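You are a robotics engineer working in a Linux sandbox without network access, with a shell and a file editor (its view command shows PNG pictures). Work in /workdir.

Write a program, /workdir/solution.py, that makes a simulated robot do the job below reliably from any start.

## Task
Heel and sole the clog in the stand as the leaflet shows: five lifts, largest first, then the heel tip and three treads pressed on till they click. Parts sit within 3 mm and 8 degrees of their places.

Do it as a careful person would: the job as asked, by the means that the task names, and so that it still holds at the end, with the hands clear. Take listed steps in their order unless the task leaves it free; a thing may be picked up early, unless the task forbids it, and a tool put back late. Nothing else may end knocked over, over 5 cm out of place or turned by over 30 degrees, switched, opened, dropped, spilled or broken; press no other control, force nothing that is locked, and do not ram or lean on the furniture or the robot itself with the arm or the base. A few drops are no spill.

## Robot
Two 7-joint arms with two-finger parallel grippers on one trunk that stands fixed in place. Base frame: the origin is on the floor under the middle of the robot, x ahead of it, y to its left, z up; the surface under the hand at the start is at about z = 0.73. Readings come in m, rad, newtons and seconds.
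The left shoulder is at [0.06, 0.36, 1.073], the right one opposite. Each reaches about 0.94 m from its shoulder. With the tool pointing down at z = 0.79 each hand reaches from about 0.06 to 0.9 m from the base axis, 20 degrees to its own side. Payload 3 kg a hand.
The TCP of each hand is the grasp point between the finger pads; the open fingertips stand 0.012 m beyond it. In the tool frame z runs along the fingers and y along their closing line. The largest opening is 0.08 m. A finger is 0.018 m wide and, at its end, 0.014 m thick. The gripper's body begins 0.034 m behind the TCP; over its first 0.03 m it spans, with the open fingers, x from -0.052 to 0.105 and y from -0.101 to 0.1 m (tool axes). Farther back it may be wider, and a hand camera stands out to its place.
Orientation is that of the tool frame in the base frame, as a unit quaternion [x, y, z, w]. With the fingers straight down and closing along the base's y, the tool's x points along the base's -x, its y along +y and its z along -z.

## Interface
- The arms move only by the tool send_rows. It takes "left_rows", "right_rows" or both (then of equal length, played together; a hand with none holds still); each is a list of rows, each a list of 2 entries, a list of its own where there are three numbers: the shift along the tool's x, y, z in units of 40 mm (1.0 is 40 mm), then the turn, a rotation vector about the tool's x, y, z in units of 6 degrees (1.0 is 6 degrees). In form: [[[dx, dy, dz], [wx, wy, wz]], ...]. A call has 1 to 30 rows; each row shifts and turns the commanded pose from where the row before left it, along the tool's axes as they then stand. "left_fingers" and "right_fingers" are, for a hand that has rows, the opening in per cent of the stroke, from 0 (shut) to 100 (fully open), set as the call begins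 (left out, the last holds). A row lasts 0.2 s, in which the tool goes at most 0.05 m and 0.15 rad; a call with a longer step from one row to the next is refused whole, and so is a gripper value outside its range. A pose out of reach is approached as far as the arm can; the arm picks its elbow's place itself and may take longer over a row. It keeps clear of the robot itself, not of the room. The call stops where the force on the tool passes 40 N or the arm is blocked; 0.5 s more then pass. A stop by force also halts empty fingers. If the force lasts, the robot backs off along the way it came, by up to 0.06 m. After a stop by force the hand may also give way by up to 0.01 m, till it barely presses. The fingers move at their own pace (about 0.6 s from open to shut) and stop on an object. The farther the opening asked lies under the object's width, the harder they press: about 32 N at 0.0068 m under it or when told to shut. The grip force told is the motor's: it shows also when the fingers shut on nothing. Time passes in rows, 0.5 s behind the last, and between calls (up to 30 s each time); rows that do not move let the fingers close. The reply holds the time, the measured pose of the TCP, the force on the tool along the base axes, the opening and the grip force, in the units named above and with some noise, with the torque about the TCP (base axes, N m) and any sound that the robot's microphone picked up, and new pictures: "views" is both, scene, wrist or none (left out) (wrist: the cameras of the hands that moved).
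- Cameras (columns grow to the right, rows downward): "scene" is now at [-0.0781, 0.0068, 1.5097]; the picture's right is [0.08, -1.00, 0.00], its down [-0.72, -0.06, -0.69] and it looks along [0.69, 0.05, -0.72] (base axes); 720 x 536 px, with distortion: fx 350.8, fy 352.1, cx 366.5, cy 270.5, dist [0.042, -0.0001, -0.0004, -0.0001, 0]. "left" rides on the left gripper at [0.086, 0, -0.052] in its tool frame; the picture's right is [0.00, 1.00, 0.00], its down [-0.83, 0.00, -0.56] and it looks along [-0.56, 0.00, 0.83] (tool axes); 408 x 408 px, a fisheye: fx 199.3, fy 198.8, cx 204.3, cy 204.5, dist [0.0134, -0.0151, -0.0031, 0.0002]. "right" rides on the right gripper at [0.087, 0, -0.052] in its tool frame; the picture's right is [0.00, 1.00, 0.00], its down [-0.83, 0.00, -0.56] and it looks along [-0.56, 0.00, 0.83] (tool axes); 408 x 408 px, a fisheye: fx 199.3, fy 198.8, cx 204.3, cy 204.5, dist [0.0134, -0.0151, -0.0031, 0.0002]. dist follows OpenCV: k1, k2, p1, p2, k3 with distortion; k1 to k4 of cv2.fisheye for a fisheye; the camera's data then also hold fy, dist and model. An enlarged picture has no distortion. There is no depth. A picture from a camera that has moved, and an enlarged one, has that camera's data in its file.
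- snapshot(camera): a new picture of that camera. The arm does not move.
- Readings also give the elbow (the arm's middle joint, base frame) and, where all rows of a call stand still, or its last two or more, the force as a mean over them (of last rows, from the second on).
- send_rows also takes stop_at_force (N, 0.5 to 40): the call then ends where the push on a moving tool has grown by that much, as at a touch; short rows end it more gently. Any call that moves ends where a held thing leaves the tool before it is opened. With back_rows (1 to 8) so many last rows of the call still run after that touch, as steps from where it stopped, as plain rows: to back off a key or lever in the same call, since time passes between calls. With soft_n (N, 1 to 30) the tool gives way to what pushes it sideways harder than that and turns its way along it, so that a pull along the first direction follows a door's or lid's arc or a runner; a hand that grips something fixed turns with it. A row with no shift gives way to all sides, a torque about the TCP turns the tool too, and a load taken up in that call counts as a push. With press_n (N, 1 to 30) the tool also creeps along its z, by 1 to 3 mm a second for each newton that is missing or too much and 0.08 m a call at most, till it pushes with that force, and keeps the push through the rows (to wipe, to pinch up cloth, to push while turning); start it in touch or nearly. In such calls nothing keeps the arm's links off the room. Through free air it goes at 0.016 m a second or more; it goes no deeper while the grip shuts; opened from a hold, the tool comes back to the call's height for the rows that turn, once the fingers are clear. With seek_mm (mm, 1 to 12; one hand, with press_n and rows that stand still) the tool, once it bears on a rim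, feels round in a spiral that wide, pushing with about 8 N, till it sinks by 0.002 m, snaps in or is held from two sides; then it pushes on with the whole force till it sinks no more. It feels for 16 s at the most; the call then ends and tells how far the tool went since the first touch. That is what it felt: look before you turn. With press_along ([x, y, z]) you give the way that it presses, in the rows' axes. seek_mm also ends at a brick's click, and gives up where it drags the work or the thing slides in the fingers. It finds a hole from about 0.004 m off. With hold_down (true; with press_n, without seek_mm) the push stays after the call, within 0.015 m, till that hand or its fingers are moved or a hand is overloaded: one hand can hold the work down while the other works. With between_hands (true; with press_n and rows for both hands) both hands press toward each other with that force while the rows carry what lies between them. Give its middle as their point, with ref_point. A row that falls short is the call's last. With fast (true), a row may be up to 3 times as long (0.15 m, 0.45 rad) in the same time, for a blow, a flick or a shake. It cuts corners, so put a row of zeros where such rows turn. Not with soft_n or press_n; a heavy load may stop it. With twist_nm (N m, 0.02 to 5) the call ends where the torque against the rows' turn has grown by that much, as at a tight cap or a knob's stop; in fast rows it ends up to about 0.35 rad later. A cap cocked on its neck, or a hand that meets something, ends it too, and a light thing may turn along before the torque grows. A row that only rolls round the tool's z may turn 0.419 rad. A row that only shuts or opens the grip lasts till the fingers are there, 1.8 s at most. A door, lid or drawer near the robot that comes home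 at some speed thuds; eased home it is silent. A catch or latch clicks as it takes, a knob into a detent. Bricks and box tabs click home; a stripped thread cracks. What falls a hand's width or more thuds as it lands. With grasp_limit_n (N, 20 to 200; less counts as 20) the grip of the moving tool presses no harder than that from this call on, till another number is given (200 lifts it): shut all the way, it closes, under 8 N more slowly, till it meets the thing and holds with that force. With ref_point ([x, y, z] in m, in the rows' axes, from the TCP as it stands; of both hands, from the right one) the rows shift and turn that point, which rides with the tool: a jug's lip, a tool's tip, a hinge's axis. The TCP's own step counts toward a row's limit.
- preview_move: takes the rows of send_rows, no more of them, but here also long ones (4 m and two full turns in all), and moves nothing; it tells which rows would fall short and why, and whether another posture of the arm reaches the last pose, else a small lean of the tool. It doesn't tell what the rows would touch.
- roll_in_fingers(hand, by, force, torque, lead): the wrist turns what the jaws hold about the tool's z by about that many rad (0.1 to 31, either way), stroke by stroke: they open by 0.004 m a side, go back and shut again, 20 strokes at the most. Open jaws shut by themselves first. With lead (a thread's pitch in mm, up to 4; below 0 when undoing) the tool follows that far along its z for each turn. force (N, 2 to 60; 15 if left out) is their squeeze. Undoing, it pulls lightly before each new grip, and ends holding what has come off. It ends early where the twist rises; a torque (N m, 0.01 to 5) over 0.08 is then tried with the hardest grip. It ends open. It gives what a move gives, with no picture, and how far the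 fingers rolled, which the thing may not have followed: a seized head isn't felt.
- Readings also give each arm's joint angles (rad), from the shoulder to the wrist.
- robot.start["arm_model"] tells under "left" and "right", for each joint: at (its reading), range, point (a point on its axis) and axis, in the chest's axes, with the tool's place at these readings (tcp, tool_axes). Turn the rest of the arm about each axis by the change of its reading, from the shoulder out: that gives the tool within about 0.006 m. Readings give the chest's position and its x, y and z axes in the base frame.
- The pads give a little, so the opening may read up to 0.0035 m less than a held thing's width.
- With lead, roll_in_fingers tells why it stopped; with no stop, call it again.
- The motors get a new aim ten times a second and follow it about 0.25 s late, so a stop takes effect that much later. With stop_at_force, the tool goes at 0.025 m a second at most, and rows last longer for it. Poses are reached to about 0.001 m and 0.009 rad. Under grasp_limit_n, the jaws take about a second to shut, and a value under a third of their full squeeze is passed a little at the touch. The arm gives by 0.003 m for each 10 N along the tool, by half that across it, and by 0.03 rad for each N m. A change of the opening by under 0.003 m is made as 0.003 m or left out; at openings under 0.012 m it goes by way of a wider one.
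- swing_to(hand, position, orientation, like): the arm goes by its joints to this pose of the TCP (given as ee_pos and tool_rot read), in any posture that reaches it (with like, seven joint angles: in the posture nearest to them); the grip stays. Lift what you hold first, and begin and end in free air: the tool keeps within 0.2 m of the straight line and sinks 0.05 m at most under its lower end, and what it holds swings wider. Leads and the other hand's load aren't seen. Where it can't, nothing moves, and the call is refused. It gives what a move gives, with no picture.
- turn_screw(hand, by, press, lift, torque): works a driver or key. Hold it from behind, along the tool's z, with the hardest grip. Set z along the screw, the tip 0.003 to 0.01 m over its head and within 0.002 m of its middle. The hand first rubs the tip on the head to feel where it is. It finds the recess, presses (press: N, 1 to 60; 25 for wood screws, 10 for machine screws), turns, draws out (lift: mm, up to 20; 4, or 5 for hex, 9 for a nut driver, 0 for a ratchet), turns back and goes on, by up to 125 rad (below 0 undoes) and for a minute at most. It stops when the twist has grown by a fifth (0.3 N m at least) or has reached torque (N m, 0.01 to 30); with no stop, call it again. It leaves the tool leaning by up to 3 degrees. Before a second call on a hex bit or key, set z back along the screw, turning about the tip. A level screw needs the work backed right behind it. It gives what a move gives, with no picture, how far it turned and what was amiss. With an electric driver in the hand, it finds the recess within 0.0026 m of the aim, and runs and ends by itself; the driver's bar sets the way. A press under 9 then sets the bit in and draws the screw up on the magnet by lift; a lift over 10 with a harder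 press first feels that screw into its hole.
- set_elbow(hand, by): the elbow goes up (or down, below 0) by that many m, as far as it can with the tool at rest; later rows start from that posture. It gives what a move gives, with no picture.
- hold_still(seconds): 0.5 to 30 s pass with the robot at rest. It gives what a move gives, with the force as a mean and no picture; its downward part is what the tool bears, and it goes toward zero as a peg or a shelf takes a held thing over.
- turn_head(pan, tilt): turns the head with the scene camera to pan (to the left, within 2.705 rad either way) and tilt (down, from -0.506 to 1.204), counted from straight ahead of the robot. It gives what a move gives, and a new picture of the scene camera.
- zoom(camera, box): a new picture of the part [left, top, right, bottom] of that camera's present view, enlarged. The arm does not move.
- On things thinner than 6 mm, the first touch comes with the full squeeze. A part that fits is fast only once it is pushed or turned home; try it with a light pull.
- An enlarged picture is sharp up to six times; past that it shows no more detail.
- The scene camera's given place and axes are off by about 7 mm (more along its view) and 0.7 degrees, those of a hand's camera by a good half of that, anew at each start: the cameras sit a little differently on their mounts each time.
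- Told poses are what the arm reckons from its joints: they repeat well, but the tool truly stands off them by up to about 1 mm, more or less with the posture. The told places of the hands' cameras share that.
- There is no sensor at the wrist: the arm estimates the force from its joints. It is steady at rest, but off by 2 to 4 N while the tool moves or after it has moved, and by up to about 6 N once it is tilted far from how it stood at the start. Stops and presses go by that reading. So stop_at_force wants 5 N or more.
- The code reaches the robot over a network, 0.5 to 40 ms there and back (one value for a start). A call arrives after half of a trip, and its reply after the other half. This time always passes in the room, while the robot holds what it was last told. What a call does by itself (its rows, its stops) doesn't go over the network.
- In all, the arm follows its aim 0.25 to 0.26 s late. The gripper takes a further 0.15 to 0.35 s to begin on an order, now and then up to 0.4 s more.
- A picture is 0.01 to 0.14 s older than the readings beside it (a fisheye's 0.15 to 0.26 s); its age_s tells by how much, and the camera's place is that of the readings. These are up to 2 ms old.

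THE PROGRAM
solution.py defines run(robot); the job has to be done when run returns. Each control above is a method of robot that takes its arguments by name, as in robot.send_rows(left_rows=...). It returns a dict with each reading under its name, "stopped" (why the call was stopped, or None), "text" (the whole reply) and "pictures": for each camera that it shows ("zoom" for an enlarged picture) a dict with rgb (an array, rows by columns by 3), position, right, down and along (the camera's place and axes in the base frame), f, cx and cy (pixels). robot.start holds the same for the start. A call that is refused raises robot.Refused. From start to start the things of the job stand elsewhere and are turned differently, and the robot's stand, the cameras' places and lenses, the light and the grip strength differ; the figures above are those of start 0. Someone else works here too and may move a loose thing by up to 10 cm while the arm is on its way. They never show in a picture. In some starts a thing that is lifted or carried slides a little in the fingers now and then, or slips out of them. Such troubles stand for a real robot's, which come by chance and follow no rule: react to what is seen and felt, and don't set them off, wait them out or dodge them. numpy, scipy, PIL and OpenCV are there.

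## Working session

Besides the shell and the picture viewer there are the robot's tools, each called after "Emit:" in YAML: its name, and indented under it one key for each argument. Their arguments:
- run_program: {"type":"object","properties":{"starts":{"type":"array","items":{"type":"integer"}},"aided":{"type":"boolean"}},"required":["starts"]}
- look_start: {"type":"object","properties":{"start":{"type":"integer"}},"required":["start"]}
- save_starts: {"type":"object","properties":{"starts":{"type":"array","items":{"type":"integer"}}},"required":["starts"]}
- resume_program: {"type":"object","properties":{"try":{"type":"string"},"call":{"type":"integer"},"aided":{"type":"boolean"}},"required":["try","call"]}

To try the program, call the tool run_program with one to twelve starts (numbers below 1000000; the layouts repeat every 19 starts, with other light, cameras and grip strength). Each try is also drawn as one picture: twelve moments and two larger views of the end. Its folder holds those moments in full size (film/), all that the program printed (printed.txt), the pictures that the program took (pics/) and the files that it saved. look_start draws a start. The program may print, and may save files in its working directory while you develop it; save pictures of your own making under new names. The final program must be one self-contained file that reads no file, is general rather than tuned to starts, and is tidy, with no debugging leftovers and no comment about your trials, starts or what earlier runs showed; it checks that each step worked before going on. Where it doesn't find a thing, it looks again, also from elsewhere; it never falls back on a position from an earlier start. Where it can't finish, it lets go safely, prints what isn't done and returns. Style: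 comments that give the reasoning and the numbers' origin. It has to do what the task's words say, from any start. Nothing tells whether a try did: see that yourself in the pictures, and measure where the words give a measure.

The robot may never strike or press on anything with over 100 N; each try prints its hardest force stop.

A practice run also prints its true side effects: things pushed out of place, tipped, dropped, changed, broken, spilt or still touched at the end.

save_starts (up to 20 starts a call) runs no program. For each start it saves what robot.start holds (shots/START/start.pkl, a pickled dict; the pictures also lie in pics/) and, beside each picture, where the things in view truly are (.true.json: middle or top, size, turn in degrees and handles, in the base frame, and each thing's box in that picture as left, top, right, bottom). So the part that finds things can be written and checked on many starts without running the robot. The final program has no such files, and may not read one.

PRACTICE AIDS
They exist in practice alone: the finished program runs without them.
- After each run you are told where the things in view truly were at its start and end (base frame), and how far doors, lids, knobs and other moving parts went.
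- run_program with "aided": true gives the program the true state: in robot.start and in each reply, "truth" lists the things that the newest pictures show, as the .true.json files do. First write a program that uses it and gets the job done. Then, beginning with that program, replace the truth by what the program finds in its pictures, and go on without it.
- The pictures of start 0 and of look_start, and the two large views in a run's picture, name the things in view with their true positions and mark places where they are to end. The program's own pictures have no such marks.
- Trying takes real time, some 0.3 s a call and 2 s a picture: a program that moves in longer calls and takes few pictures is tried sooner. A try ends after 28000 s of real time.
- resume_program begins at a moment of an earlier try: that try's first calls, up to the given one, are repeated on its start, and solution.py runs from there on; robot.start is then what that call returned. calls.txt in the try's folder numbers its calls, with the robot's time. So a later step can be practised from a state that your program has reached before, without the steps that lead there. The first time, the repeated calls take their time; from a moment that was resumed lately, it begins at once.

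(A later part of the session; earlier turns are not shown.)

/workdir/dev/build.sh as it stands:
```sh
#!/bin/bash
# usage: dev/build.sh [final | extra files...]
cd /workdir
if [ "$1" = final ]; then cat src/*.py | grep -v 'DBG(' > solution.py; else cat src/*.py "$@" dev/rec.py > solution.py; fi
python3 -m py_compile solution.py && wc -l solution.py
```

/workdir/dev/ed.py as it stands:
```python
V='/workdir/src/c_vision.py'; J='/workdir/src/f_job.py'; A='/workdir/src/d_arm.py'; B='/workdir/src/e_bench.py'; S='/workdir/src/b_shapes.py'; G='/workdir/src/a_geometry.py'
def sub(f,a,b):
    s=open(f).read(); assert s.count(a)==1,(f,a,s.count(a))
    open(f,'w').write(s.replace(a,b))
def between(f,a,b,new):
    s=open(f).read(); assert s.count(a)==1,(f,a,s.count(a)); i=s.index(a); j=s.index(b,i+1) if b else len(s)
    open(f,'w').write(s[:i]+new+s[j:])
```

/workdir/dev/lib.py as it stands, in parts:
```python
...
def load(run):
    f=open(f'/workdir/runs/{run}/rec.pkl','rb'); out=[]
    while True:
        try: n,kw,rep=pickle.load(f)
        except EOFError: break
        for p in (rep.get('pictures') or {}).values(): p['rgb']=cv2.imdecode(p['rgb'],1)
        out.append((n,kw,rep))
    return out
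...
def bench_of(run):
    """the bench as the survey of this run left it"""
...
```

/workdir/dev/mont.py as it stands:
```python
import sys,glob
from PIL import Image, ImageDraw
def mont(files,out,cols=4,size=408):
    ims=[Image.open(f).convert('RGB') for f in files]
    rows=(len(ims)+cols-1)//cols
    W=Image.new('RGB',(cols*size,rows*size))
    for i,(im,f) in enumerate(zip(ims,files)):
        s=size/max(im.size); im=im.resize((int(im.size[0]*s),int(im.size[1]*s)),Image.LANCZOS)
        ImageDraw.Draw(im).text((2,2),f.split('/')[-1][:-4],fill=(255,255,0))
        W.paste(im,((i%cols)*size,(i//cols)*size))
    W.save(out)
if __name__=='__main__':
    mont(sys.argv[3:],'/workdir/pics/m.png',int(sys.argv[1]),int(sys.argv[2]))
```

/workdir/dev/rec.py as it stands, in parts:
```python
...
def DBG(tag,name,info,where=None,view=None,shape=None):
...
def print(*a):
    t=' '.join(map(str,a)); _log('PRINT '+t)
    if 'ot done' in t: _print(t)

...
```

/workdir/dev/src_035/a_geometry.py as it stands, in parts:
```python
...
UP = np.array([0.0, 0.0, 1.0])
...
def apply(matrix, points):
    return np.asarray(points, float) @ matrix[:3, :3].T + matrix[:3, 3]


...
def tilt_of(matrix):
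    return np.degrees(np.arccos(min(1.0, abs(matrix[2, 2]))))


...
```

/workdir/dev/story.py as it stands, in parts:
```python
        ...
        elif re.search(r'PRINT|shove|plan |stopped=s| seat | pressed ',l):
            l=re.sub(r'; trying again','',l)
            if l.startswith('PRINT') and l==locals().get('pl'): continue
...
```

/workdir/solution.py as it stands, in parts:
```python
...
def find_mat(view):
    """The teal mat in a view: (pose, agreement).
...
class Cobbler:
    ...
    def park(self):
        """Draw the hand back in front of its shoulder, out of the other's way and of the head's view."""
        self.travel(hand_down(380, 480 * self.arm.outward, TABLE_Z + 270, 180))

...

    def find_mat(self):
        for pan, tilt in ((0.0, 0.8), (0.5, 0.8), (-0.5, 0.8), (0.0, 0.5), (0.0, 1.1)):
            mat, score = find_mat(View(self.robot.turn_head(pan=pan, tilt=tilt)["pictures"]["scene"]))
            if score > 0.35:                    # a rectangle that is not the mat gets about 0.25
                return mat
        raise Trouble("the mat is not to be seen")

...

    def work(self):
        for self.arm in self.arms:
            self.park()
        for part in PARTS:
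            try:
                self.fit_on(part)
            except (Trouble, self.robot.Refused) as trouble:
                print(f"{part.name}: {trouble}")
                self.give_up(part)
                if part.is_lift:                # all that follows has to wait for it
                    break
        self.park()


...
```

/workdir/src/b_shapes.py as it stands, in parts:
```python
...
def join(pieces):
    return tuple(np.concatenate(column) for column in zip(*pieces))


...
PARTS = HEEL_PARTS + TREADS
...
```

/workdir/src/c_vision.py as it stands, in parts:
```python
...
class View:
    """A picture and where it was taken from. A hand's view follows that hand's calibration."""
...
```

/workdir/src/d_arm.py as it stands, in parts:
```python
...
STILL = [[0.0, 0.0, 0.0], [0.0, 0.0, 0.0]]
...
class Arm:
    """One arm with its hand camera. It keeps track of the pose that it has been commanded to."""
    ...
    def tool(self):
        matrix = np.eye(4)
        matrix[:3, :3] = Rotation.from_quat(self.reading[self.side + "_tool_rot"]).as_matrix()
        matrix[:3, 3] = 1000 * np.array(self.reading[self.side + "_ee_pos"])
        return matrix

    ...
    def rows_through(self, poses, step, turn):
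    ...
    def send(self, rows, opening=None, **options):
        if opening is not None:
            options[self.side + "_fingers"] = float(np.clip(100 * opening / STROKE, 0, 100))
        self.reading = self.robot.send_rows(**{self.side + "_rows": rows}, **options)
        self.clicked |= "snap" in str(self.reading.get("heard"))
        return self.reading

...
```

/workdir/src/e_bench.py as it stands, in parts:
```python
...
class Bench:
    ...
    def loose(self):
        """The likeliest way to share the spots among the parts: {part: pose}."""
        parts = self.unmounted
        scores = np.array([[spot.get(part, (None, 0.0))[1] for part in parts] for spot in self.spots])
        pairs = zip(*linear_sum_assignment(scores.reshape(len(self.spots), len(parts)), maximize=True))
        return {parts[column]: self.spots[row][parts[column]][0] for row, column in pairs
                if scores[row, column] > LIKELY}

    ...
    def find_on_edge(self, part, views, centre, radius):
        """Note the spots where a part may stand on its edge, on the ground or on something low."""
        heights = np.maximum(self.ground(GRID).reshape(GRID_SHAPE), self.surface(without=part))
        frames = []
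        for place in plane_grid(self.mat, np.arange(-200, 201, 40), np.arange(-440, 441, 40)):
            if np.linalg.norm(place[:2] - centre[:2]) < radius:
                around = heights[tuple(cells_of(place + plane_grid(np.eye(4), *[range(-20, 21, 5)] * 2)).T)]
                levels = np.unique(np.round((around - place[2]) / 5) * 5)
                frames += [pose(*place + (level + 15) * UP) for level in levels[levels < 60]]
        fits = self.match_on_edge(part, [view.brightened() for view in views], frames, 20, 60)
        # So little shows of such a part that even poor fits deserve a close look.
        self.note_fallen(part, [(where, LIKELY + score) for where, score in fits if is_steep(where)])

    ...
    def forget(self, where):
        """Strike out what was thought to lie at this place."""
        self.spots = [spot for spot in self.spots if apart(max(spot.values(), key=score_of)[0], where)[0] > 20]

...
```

```bash
cd /workdir && cat dev/lib.py | head -70; cat dev/why2.py | head -30; grep -n 'locate\|inspect\|turn_head' runs/040_start93/log.txt | cut -c1-160 | head -30
```

```text
import glob, pickle, json, time, sys
import numpy as np, cv2
np.set_printoptions(precision=2, suppress=True, linewidth=170)
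exec(compile(''.join(open(f).read() for f in sorted(glob.glob(__import__('os').environ.get('SRC','/workdir/src')+'/*.py'))), 'src', 'exec'))
def DBG(*a): pass
def load(run):
    f=open(f'/workdir/runs/{run}/rec.pkl','rb'); out=[]
    while True:
        try: n,kw,rep=pickle.load(f)
        except EOFError: break
        for p in (rep.get('pictures') or {}).values(): p['rgb']=cv2.imdecode(p['rgb'],1)
        out.append((n,kw,rep))
    return out
class FakeRobot:
    def __init__(s,start): s.start=start
def replay(run):
    """returns arms, list of (index, view), truth"""
    calls=load(run); r=FakeRobot(calls[0][2]); arms={s:Arm(r,s) for s in('left','right')}; views=[]
    for i,(n,kw,rep) in enumerate(calls):
        if 'left_ee_pos' in rep:
            for a in arms.values(): a.reading=rep
        for k,p in (rep.get('pictures') or {}).items():
            cam=kw.get('camera',k)
            v=View(p,arms.get(cam)); v.i=i; v.kind=k; v.cam=cam; views.append(v)
    return arms,views,calls
NAMES={'largest heel lift':'largest lift','large heel lift':'large lift','medium heel lift':'medium lift','small heel lift':'small lift','smallest heel lift':'smallest lift','black heel tip':'heel tip'}
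def truth(start): return json.load(open('/workdir/dev/truth.json'))[str(start%19)]
def true_clog(T):
    for k,dx,dy in (('unfinished wooden clog',0,0),('iron shoe stand',0,0),('teal work mat',55,0),('finished wooden clog',127,-225)):
        if k in T: t=T[k]; c=t['centre']; return pose(1000*c[0]-dx,1000*c[1]-dy,736,yaw=t['yaw'])
def true_part(T,p):
    t=T[p.name]; c=1000*np.array(t['centre']); return pose(c[0],c[1],c[2]-5,yaw=t['yaw'])@pose(*-p.middle)
def draw(view,items,scale=2,crop=None):
    im=np.ascontiguousarray(view.lens['rgb'][:,:,::-1]); im=cv2.resize(im,None,fx=scale,fy=scale,interpolation=cv2.INTER_CUBIC)
    for it in items:
        if len(it)==3:
            shape,where,col=it
            pts,_=shape.contour(apply(inverse(where),view.eye),view.scale(where[:3,3])>3); pts=apply(where,pts)
        else: pts,col=it
        ok=view.sees(pts,())
        for u,v in (view.project(pts[ok])+0.5)*scale-0.5: cv2.circle(im,(int(round(u*16)),int(round(v*16))),12,col,-1,cv2.LINE_AA,4)
    return im
def sheet(ims,cols,size,out='/workdir/pics/m.png'):
    rows=(len(ims)+cols-1)//cols; W=np.zeros((rows*size,cols*size,3),np.uint8)
    for i,im in enumerate(ims):
        s=size/max(im.shape[:2]); im=cv2.resize(im,None,fx=s,fy=s,interpolation=cv2.INTER_AREA)[:size,:size]
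        W[i//cols*size:i//cols*size+im.shape[0],i%cols*size:i%cols*size+im.shape[1]]=im
    cv2.imwrite(out,W)
def calibrated(s):
    arms,views,calls=replay(f'010_start{s}'); T=truth(s); c=true_clog(T); clogs={}
    for side,a in arms.items():
        vs=[v for v in views[3:] if v.cam==side]; wide=[v for v in vs if v.kind!='zoom']
        find_pads(a,wide)
        clogs[side],ag=calibrate(a,wide,c,())
    return arms,views[3:],clogs,T
def surveyed(s,parts=True):
    arms,views,calls=replay(f'010_start{s}'); T=truth(s)
    b=Bench(); b.mat=find_mat(views[0])[0]
    wide={k:[v for v in views[3:] if v.kind!='zoom' and v.cam==k] for k in arms}
    for k,a in arms.items(): find_pads(a,wide[k])
    b.find_clog(arms['left'],wide['left']); calibrate(arms['right'],wide['right'],b.clog,())
    allv=wide['left']+wide['right']
    b.mat,ag=fit(MAT,at_height(find_mat(allv[0])[0],b.clog[2,3]),allv,(20,20,.05,.02,.02,5),b.blockers(),(25,12,6,3,2))
    b.find_sample([wide['left'][0],wide['right'][0]],allv)
    for v in allv: b.note_bare(v)
    if parts: b.find_parts(allv,b.mat[:3,3],1000)
    else: b.spots=[{p:(b.rest(p,true_part(T,p)),.8)} for p in PARTS]
    return arms,allv,b,T
def relief_image(r):
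    return cv2.applyColorMap(np.clip((r.grown[2.5]-725)*2,0,255).astype(np.uint8),cv2.COLORMAP_JET)[::-1,::-1]
import sys; sys.path.insert(0,'/workdir/dev')
from lib import *
def case(run,n):
    b,arms,wide,start=bench_of(run)
    d=[d for d in dbg(run,lambda d:d['n']==n) if d['tag']=='inspect'][0]; part=d['part']; b.mounted=PARTS[:PARTS.index(part)]; where=d['where']
    for p,w in b.loose.items():
        if p is part: b.confirm({p:(w,1.)}); b.forget(w)
    for s in list(b.spots):
        p=max(s,key=lambda p:s[p][1])
        if p in b.mounted: b.confirm({p:(s[p][0],1.)}); b.forget(s[p][0])
    b.confirm({part:(where,1.)})
    k=Cobbler(FakeRobot(start)); k.bench=b
    return k,part,where,d
if __name__=='__main__':
  ims=[]
  for arg in sys.argv[1:]:
    run,n=arg.split(':'); k,part,where,d=case(run,int(n)); b=k.bench; relief=b.relief(without=part)
    rel=inverse(b.clog)@where
    print(arg,part.name,'rel',rel[:3,3].round(),'yaw',round(yaw_of(rel)),'z',rel[:3,2].round(2))
    t=time.time()
    for c,arm,g,o,a in itertools.islice(k.plans(part,where),3): print('  plan',round(c),arm.side,'yaw',round(yaw_of(g)),'tilt',round(tilt_of(g)),g[:3,3].round(1),round(o),a,'stretch',round(arm.stretch(where@g)))
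    print('  t',round(time.time()-t,1))
    side=TURN_OVER if where[2,2]<0 else np.eye(4); rows=[]
    for cost,square,grip,width in grips(part,is_steep(where)):
      for aside in (0,-8,8,-16,16):
        tool=where@side@grip@pose(y=aside); o=width+7+2*abs(aside)
        if tool[2,2]>-0.5 or o>80: continue
        fg=FINGER_POINTS+[0,o/2,0]; fg=np.r_[fg,fg*[1,-1,1]]
        hd=relief.grown[5.0][tuple(cells_of(apply(tool,HAND_POINTS)).T)]-apply(tool,HAND_POINTS)[:,2]
        rows.append((relief.clash(tool,o,False,width),round(yaw_of(inverse(b.clog)@tool)),round(np.degrees(np.arcsin(tool[2,0]))),aside,round(relief.depth(apply(tool,fg),2.5)+1,1),round(hd.max()+3,1),HAND_POINTS[hd.argmax()].round(),[relief.admits(a,tool) for a in k.arms]))
1:[2] locate largest lift 
2:[29] inspect largest lift {'largest lift': (0.98), 'large lift': (0.39), 'small lift': (0.4), 'smallest lift': (0.37), 'heel tip': (0.45)}
9:[42] locate largest lift 
10:[53] inspect largest lift {'largest lift': (0.98), 'large lift': (0.41), 'small lift': (0.4), 'smallest lift': (0.37), 'heel tip': (0.45), 'ball tread': (0.2
20:[72] locate largest lift 
21:[85] inspect largest lift {'largest lift': (0.39), 'large lift': (0.38), 'medium lift': (0.38), 'small lift': (0.36), 'smallest lift': (0.36), 'heel tip': (0
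23:[95] inspect largest lift {'largest lift': (0.25), 'medium lift': (0.4), 'small lift': (0.35), 'smallest lift': (0.34), 'heel tip': (0.32), 'toe plate': (0.3
25:[104] inspect largest lift {'largest lift': (0.29), 'large lift': (0.28), 'medium lift': (0.32), 'small lift': (0.29), 'smallest lift': (0.37), 'heel tip': (
27:[113] inspect largest lift {'largest lift': (0.31), 'large lift': (0.29), 'medium lift': (0.31), 'small lift': (0.32), 'smallest lift': (0.34), 'heel tip': (
29:[122] inspect largest lift {'medium lift': (0.27), 'heel tip': (0.29), 'toe plate': (0.31), 'ball tread': (0.28), 'front tread': (0.27)}
31:[151] inspect largest lift {'largest lift': (0.39), 'large lift': (0.38), 'medium lift': (0.38), 'small lift': (0.36), 'smallest lift': (0.33), 'heel tip': (
33:[153] inspect largest lift {}
35:[155] inspect largest lift {'largest lift': (0.43), 'large lift': (0.43), 'medium lift': (0.34), 'small lift': (0.39), 'smallest lift': (0.38), 'heel tip': (
37:[162] inspect largest lift {'largest lift': (0.39), 'large lift': (0.39), 'medium lift': (0.4), 'small lift': (0.41), 'smallest lift': (0.39), 'heel tip': (0
39:[171] inspect largest lift {'large lift': (0.26)}
41:[180] inspect largest lift {'largest lift': (0.31), 'small lift': (0.26)}
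43:[190] inspect largest lift {'largest lift': (0.36), 'large lift': (0.34), 'medium lift': (0.37), 'small lift': (0.37), 'smallest lift': (0.34), 'heel tip': (
45:[224] inspect largest lift {'largest lift': (0.43), 'large lift': (0.41), 'medium lift': (0.43), 'small lift': (0.46), 'smallest lift': (0.36), 'heel tip': (
47:[234] inspect largest lift {'largest lift': (0.37), 'large lift': (0.34), 'medium lift': (0.34), 'small lift': (0.36), 'smallest lift': (0.33), 'heel tip': (
49:[243] inspect largest lift {'largest lift': (0.33), 'large lift': (0.35), 'medium lift': (0.35), 'small lift': (0.29), 'ball tread': (0.29)}
52:[273] inspect largest lift {'largest lift': (0.39), 'large lift': (0.37), 'medium lift': (0.39), 'small lift': (0.34), 'smallest lift': (0.34), 'heel tip': (
54:[275] inspect largest lift {'largest lift': (0.51), 'large lift': (0.34), 'medium lift': (0.58), 'small lift': (0.45), 'smallest lift': (0.37), 'heel tip': (
56:[286] inspect largest lift {'largest lift': (0.27), 'large lift': (0.26), 'medium lift': (0.28), 'small lift': (0.31), 'smallest lift': (0.3), 'heel tip': (0
58:[296] inspect largest lift {'largest lift': (0.38), 'large lift': (0.35), 'medium lift': (0.34), 'small lift': (0.36), 'smallest lift': (0.35), 'heel tip': (
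60:[307] inspect largest lift {'largest lift': (0.35), 'large lift': (0.4), 'medium lift': (0.39), 'small lift': (0.4), 'smallest lift': (0.42), 'heel tip': (0.
```

```bash
cd /workdir && R=runs/040_start93; python3 dev/mont.py 5 240 $(ls $R/d*_inspect.jpg | sed -n '3,12p'); grep -n "def bench_of" -A22 dev/lib.py
```

```text
106:def bench_of(run):
107-    """the bench as the survey of this run left it"""
108-    import os
109-    f=open(f'/workdir/runs/{run}/rec.pkl','rb'); calls=[]
110-    while sum(n=='snapshot' for n,_,_ in calls)<10:
111-        n,kw,rep=pickle.load(f)
112-        for p in (rep.get('pictures') or {}).values(): p['rgb']=cv2.imdecode(p['rgb'],1)
113-        calls.append((n,kw,rep))
114-    r=FakeRobot(calls[0][2]); arms={s:Arm(r,s) for s in('left','right')}; wide={'left':[],'right':[]}; b=Bench()
115-    for n,kw,rep in calls:
116-        if 'left_ee_pos' in rep:
117-            for a in arms.values(): a.reading=rep
118-        if n=='turn_head': b.mat=find_mat(View(rep['pictures']['scene']))[0]
119-        if n=='snapshot': wide[kw['camera']].append(View(rep['pictures'][kw['camera']],arms[kw['camera']]))
120-    cache=f'/tmp/bench_{run}.pkl'
121-    if os.path.exists(cache):
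122-        d,m=pickle.load(open(cache,'rb')); b.__dict__.update(d); b.spots=[{BYNAME[k]:v for k,v in s.items()} for s in b.spots]
123-        for k in arms: arms[k].mount=m[k]
124-    else:
125-        for k,a in arms.items(): find_pads(a,wide[k])
126-        b.find_clog(arms['left'],wide['left'])
127-        for k in('right','left'): b.clog,_=calibrate(arms[k],wide[k],b.clog,())
128-        b.chart(wide['left'][:1]+wide['right'][:1],wide['left']+wide['right'])
```

View /workdir/pics/m.png

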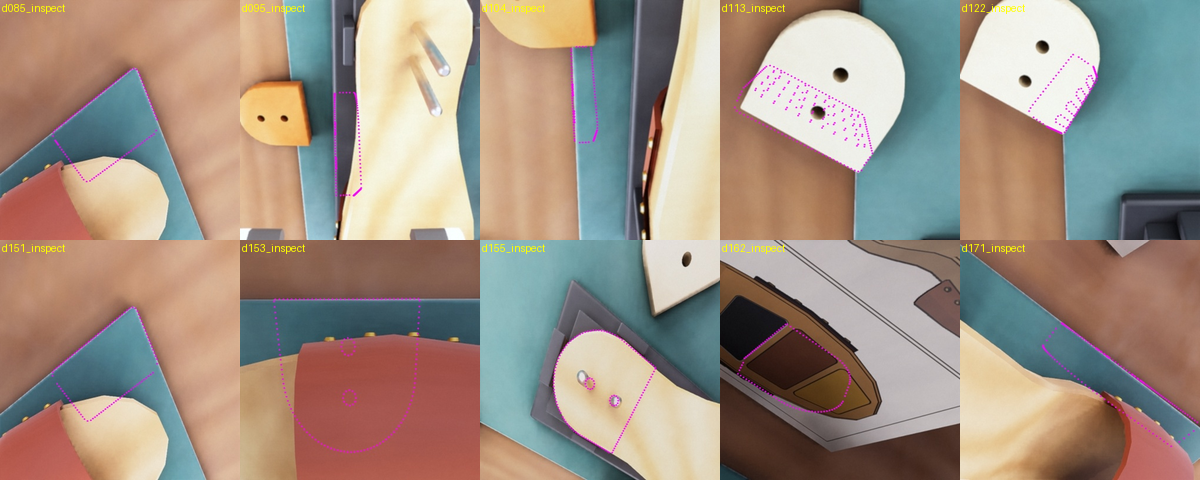

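```bash
cd /workdir && export OMP_NUM_THREADS=1 && cat > /tmp/e4.py <<'EOF'
import sys; sys.path.insert(0,'/workdir/dev')
from ed import *
sub(B,'np.arange(-200, 201, 40), np.arange(-440, 441, 40)','np.arange(-360, 281, 40), np.arange(-560, 561, 40)')
EOF
python3 /tmp/e4.py; cat > dev/t60.py <<'EOF'
import sys; sys.path.insert(0,'/workdir/dev')
from lib import *
run='040_start93'
b,arms,wide,start=bench_of(run)
calls=load(run); views=[]
for i,(n,kw,rep) in enumerate(calls):
    if 'left_ee_pos' in rep:
        for a in arms.values(): a.reading=rep
    if n=='snapshot' and i>75: v=View(rep['pictures'][kw['camera']],arms[kw['camera']]); v.i=i; views.append(v)
print([v.i for v in views])
part=PARTS[0]; b.forget(b.loose[part])
true=np.array([438,295,757.])
for vs in (views[4:14],views[14:24]):
    n=len(b.spots); t=time.time()
    b.find_on_edge(part,vs,b.mat[:3,3],np.inf)
    print('t',round(time.time()-t))
    for s in b.spots[n:]: w,sc=s[part]; print('  ',apply(w,part.middle+5*UP).round(),round(sc,2),round(tilt_of(w)),round(np.linalg.norm(apply(w,part.middle+5*UP)-true)))
    del b.spots[n:]
EOF
python3 dev/t60.py
```

```text
Still running in the background as job /tmp/bash_jobs.1000/8b8651d7e8d5 (pid 12009).
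```

```bash
cat /tmp/bash_jobs.1000/8b8651d7e8d5/stdout; top -bn1 | head -12 | tail -6
```

```text
  PID USER      PR  NI    VIRT    RES    SHR S  %CPU  %MEM     TIME+ COMMAND
12014 agent     20   0  808880 393552  59660 R  99.2   9.6   9:49.61 python3.13
    1 root      10 -10   67824  14536   9900 S   0.0   0.4   2:39.87 process_a+
    2 root      20   0       0      0      0 S   0.0   0.0   0:00.01 kthreadd
    3 root      20   0       0      0      0 S   0.0   0.0   0:00.00 pool_work+
    4 root       0 -20       0      0      0 I   0.0   0.0   0:00.00 kworker/R+
```

```bash
cat /tmp/bash_jobs.1000/8b8651d7e8d5/stdout /tmp/bash_jobs.1000/8b8651d7e8d5/stderr
```

```text
[77, 80, 82, 125, 127, 129, 132, 134, 138, 140, 142, 145, 147, 192, 194, 196, 199, 201, 205, 207, 209, 212, 214, 245, 247, 249, 252, 254, 260, 262, 264, 267, 269]
t 399
   [439. 295. 755.] 0.94 90 2
   [ 790. -143.  793.] 0.88 75 563
   [872. -84. 773.] 0.87 83 576
   [ 790. -120.  797.] 0.83 76 545
t 495
   [848. -98. 760.] 0.88 78 568
   [ 798. -181.  812.] 0.81 85 599
   [ 799. -184.  797.] 0.81 85 602
   [ 801. -217.  769.] 0.8 85 628
```

```bash
cd /workdir && cat > /tmp/e5.py <<'EOF'
import sys; sys.path.insert(0,'/workdir/dev')
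from ed import *
sub(B,'''        """Note the spots where a part may stand on its edge, on the ground or on something low."""
''','''        """Note the spots where a part may stand on its edge: on something low, or where it has rolled."""
''')
EOF
python3 /tmp/e5.py; cat > dev/x9.py <<'EOF'


# ---- dev: moves are cut short at random, as by a stop
import traceback as _tb
_move=Arm.move; _rng=[None]; _count=[0]
def _mv(arm,*poses,step=40.0,**options):
    if _rng[0] is None: _rng[0]=np.random.default_rng(int(abs(arm.tool[:3,3]@[7,13,17])*10))
    _count[0]+=1
    if _count[0]>2 and _rng[0].random()<0.06:
        rows=arm.rows_through(poses,step,7.5); rows=rows[:max(1,int(len(rows)*_rng[0].random()))]+[STILL]*4
        for first in range(0,len(rows),30):
            if arm.send(rows[first:first+30],**options)['stopped']: break
        arm.aim=arm.tool
        where='>'.join(f.name for f in _tb.extract_stack()[-7:-1] if f.name not in('work','run','fit_on','go'))
        DBG('CUT',where,''); arm.reading=dict(arm.reading,stopped='CUT')
        return False
    return _move(arm,*poses,step=step,**options)
Arm.move=_mv
EOF
dev/build.sh dev/x9.py
```

```text
2118 solution.py
```

Emit:
run_program:
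  starts: [97,98,99,100]
  aided: true

```text
start 97: the program ran to its end; ended at 1530 s after 610 calls; force stops 0; side effects: none; picture: runs/041_start97/film.png
truly, at the start (base frame, m): largest heel lift middle [0.71, 0.073, 0.741], turned -82.0 degrees; large heel lift middle [0.572, 0.252, 0.739], turned 3.0 degrees; medium heel lift middle [0.62, 0.071, 0.741], turned -85.0 degrees; small heel lift middle [0.736, -0.07, 0.741], turned 7.0 degrees; smallest heel lift middle [0.539, 0.116, 0.739], turned 131.0 degrees; black heel tip middle [0.779, -0.183, 0.741], turned -114.0 degrees; ball tread middle [0.645, -0.499, 0.739], turned 135.0 degrees; front tread middle [0.472, -0.415, 0.735], turned -165.0 degrees; toe plate middle [0.561, -0.43, 0.741], turned -142.0 degrees; unfinished wooden clog middle [0.625, -0.12, 0.792], turned -90.0 degrees; iron shoe stand middle [0.625, -0.12, 0.774], turned -90.0 degrees; finished wooden clog middle [0.752, -0.345, 0.778], turned -90.0 degrees; teal work mat middle [0.68, -0.12, 0.733], turned -90.0 degrees
truly, at the end (base frame, m): largest heel lift middle [0.626, -0.029, 0.781], turned -90.0 degrees; large heel lift middle [0.626, -0.031, 0.791], turned -90.0 degrees; medium heel lift middle [0.626, -0.032, 0.801], turned -90.0 degrees; small heel lift middle [0.626, -0.032, 0.811], turned -90.0 degrees; smallest heel lift middle [0.626, -0.033, 0.821], turned -92.0 degrees; black heel tip middle [0.626, -0.034, 0.832], turned -90.0 degrees; ball tread middle [0.626, -0.148, 0.831], turned -90.0 degrees; front tread middle [0.626, -0.182, 0.831], turned -90.0 degrees; toe plate middle [0.626, -0.216, 0.831], turned -90.0 degrees

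start 98: the program ran to its end; ended at 948 s after 390 calls; force stops 0; side effects: none; picture: runs/041_start98/film.png
truly, at the start (base frame, m): largest heel lift middle [0.774, 0.149, 0.741], turned -96.0 degrees; large heel lift middle [0.843, 0.348, 0.741], turned -54.0 degrees; medium heel lift middle [0.62, 0.319, 0.741], turned -55.0 degrees; small heel lift middle [0.784, -0.008, 0.741], turned 43.0 degrees; smallest heel lift middle [0.714, 0.295, 0.741], turned 176.0 degrees; black heel tip middle [0.84, 0.123, 0.741], turned 91.0 degrees; ball tread middle [0.468, -0.097, 0.735], turned -127.0 degrees; front tread middle [0.551, -0.354, 0.735], turned -2.0 degrees; toe plate middle [0.689, -0.269, 0.741], turned -39.0 degrees; finished wooden clog middle [0.802, -0.195, 0.778], turned -90.0 degrees; unfinished wooden clog middle [0.675, 0.03, 0.792], turned -90.0 degrees; iron shoe stand middle [0.675, 0.03, 0.774], turned -90.0 degrees; teal work mat middle [0.73, 0.03, 0.733], turned -90.0 degrees; clog leaflet middle [0.991, -0.039, 0.863], turned -89.0 degrees
truly, at the end (base frame, m): largest heel lift middle [0.676, 0.12, 0.781], turned -90.0 degrees; large heel lift middle [0.676, 0.119, 0.791], turned -90.0 degrees; medium heel lift middle [0.677, 0.118, 0.801], turned -90.0 degrees; small heel lift middle [0.676, 0.117, 0.811], turned -90.0 degrees; smallest heel lift middle [0.677, 0.116, 0.821], turned -90.0 degrees; black heel tip middle [0.677, 0.115, 0.832], turned -90.0 degrees; ball tread middle [0.677, 0.002, 0.831], turned -90.0 degrees; front tread middle [0.677, -0.032, 0.831], turned -90.0 degrees; toe plate middle [0.677, -0.066, 0.831], turned -90.0 degrees

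start 99: the program ran to its end; ended at 1686 s after 667 calls; force stops 0; side effects: none; picture: runs/041_start99/film.png
truly, at the start (base frame, m): largest heel lift middle [0.66, 0.173, 0.741], turned -82.0 degrees; large heel lift middle [0.498, 0.291, 0.741], turned 122.0 degrees; medium heel lift middle [0.511, 0.2, 0.741], turned 67.0 degrees; small heel lift middle [0.734, 0.138, 0.741], turned 169.0 degrees; smallest heel lift middle [0.76, 0.269, 0.741], turned -3.0 degrees; black heel tip middle [0.716, -0.065, 0.741], turned -12.0 degrees; ball tread middle [0.541, -0.298, 0.741], turned 95.0 degrees; front tread middle [0.549, -0.458, 0.735], turned 62.0 degrees; toe plate middle [0.51, -0.204, 0.741], turned 117.0 degrees; unfinished wooden clog middle [0.575, -0.02, 0.792], turned -90.0 degrees; finished wooden clog middle [0.702, -0.245, 0.778], turned -90.0 degrees; iron shoe stand middle [0.575, -0.02, 0.774], turned -90.0 degrees; teal work mat middle [0.63, -0.02, 0.733], turned -90.0 degrees; clog leaflet middle [0.897, -0.083, 0.863], turned -84.0 degrees; green shorts middle [0.746, 0.512, 0.763], its own corners (two of the hem, then the upper outer ends) [[0.7, 0.523, 0.731], [0.709, 0.394, 0.731], [0.814, 0.394, 0.736], [0.839, 0.543, 0.732]], the middle of its top edge [0.766, 0.437, 0.731], 18% lying open
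truly, at the end (base frame, m): largest heel lift middle [0.576, 0.072, 0.781], turned -90.0 degrees; large heel lift middle [0.575, 0.071, 0.791], turned -89.0 degrees; medium heel lift middle [0.576, 0.069, 0.801], turned -90.0 degrees; small heel lift middle [0.575, 0.068, 0.811], turned -90.0 degrees; smallest heel lift middle [0.576, 0.067, 0.821], turned -90.0 degrees; black heel tip middle [0.576, 0.066, 0.832], turned -90.0 degrees; ball tread middle [0.576, -0.047, 0.831], turned -90.0 degrees; front tread middle [0.576, -0.081, 0.831], turned -90.0 degrees; toe plate middle [0.576, -0.115, 0.831], turned -90.0 degrees; unfinished wooden clog middle [0.576, -0.019, 0.792], turned -90.0 degrees; iron shoe stand middle [0.575, -0.02, 0.774], turned -90.0 degrees; teal work mat middle [0.63, -0.02, 0.733], turned -90.0 degrees; finished wooden clog middle [0.702, -0.245, 0.778], turned -90.0 degrees; clog leaflet middle [0.897, -0.083, 0.863], turned -84.0 degrees; green shorts middle [0.746, 0.512, 0.763], its own corners (two of the hem, then the upper outer ends) [[0.7, 0.523, 0.731], [0.709, 0.394, 0.731], [0.814, 0.394, 0.736], [0.839, 0.543, 0.732]], the middle of its top edge [0.766, 0.437, 0.731], 18% lying open

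start 100: the program ran to its end; ended at 1211 s after 491 calls; force stops 0; side effects: none; picture: runs/041_start100/film.png
truly, at the start (base frame, m): largest heel lift middle [0.778, 0.133, 0.741], turned 124.0 degrees; large heel lift middle [0.634, 0.277, 0.741], turned -125.0 degrees; medium heel lift middle [0.62, 0.121, 0.741], turned -85.0 degrees; small heel lift middle [0.736, 0.018, 0.741], turned 119.0 degrees; smallest heel lift middle [0.791, 0.268, 0.741], turned -102.0 degrees; black heel tip middle [0.754, -0.073, 0.741], turned -23.0 degrees; ball tread middle [0.539, -0.517, 0.735], turned 92.0 degrees; front tread middle [0.664, -0.27, 0.741], turned 171.0 degrees; toe plate middle [0.584, -0.321, 0.741], turned 26.0 degrees; finished wooden clog middle [0.752, -0.295, 0.778], turned -90.0 degrees; unfinished wooden clog middle [0.625, -0.07, 0.792], turned -90.0 degrees; iron shoe stand middle [0.625, -0.07, 0.774], turned -90.0 degrees; teal work mat middle [0.68, -0.07, 0.733], turned -90.0 degrees
truly, at the end (base frame, m): largest heel lift middle [0.626, 0.021, 0.781], turned -90.0 degrees; large heel lift middle [0.626, 0.02, 0.791], turned -90.0 degrees; medium heel lift middle [0.627, 0.019, 0.801], turned -90.0 degrees; small heel lift middle [0.627, 0.018, 0.811], turned -90.0 degrees; smallest heel lift middle [0.627, 0.017, 0.821], turned -90.0 degrees; black heel tip middle [0.626, 0.016, 0.832], turned -90.0 degrees; ball tread middle [0.626, -0.097, 0.831], turned -90.0 degrees; front tread middle [0.626, -0.131, 0.831], turned -90.0 degrees; toe plate middle [0.626, -0.165, 0.831], turned -90.0 degrees; unfinished wooden clog middle [0.626, -0.069, 0.792], turned -90.0 degrees; finished wooden clog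 middle [0.752, -0.295, 0.778], turned -90.0 degrees; iron shoe stand middle [0.625, -0.07, 0.774], turned -90.0 degrees; teal work mat middle [0.68, -0.07, 0.733], turned -90.0 degrees
```

```bash
cd /workdir; for s in 97 98 99 100; do echo "== $s cuts $(grep -c ' CUT ' runs/041_start$s/log.txt) snaps $(grep -c 'heard=snap' runs/041_start$s/log.txt)"; grep PRINT runs/041_start$s/log.txt | sed -E 's/PRINT //; s/; trying again//; s/stopped in row.*left the tool.*/SLIP/' | uniq -c | awk '{$1=$1};1' | tr '\n' '|'; echo; done; cat runs/041_start*/log.txt | grep ' CUT ' | sed -E 's/.* CUT //; s/^(_run|<module>|[a-z_]*run[a-z_]*)>//' | awk -F'>' '{n=NF; s=""; for(i=(n>3?n-2:1);i<=n;i++) s=s">"$i; print s}' | sort | uniq -c | sort -rn | awk '{printf "%s %s; ", $1,$2}'
```

```text
== 97 cuts 23 snaps 4
1 largest lift: it has moved|3 largest lift: CUT|1 medium lift: it sits on top of its posts|2 medium lift: CUT|1 small lift: the fingers met something beside it|3 small lift: CUT|1 smallest lift: SLIP|4 smallest lift: CUT|1 smallest lift: SLIP|1 smallest lift: CUT|1 heel tip: CUT|3 ball tread: CUT|1 front tread: the hand met something on its way|1 Done: all nine parts are on the clog.|
== 98 cuts 11 snaps 4
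2 small lift: CUT|1 smallest lift: CUT|1 heel tip: the hand met something on its way|1 heel tip: CUT|2 toe plate: CUT|1 ball tread: it has moved|1 ball tread: CUT|1 Done: all nine parts are on the clog.|
== 99 cuts 29 snaps 4
5 largest lift: CUT|1 large lift: CUT|1 large lift: the hand met something on its way|4 large lift: CUT|6 medium lift: CUT|1 small lift: CUT|1 smallest lift: SLIP|1 smallest lift: CUT|3 heel tip: CUT|1 heel tip: the fingers met something beside it|1 heel tip: CUT|1 toe plate: CUT|1 ball tread: it sits on top of its posts|1 ball tread: CUT|1 front tread: CUT|1 Stopped: CUT|1 Done: all nine parts are on the clog.|
== 100 cuts 16 snaps 4
1 largest lift: the fingers met something beside it|2 largest lift: CUT|1 large lift: the fingers met something beside it|1 large lift: CUT|1 large lift: the fingers met something beside it|1 medium lift: the fingers met something beside it|3 medium lift: CUT|1 small lift: CUT|1 smallest lift: CUT|2 front tread: CUT|1 Stopped: CUT|1 Done: all nine parts are on the clog.|
12 >overlook>travel>cross; 10 >pick>travel>cross; 9 >pick>seize>feel; 7 >recover>rise; 7 >deliver>mount>feel; 6 >pick>rise; 6 >deliver>mount; 4 >tour>travel>cross; 4 >mount>travel>cross; 3 >set_down>let_go>rise; 3 >park>travel>cross; 2 >set_down>travel>cross; 2 >pick; 2 >mount>let_go>rise; 2 >deliver>mount>settle; 
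```

```bash
cd /workdir && cat > /tmp/e6.py <<'EOF'
import sys; sys.path.insert(0,'/workdir/dev')
from ed import *
sub(J,'''    def work(self):
        for self.arm in self.arms:
            self.park()
''','''    def work(self):
''')
sub(J,'''    def find_mat(self):
''','''    def find_mat(self):
        for self.arm in self.arms:
            self.park()
''')
EOF
python3 /tmp/e6.py && dev/build.sh final && cp -r src dev/src_042 && cp solution.py dev/solution_042.py && awk 'length > 120 {print FNR": "length}' solution.py; grep -c 'DBG\|TEST\|REC\b' solution.py; tail -32 solution.py
```

```text
2030 solution.py
0
    def give_up(self, part):
        """Lay down a part that is still held: in a free place, or else on whatever is below it."""
        try:
            self.recover()
            if self.grip is not None:
                self.set_down(part)
        except Trouble:
            if self.grip is not None:
                self.arm.feel(at_height(self.arm.aim, TABLE_Z + FINGER_TIP + TIP_GAP), 3.0)
            self.let_go()
        self.disturbed = None

    def work(self):
        for part in PARTS:
            try:
                self.fit_on(part)
            except (Trouble, self.robot.Refused) as trouble:
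                print(f"{part.name}: {trouble}")
                self.give_up(part)
                if part.is_lift:                # all that follows has to wait for it
                    break
        self.park()


def run(robot):
    cobbler = Cobbler(robot)
    try:
        cobbler.work()
    except (Trouble, robot.Refused) as trouble:
        print("Stopped:", trouble)
    left = ", ".join(part.name for part in cobbler.bench.unmounted)
    print("Not done: " + left if left else "Done: all nine parts are on the clog.")
```

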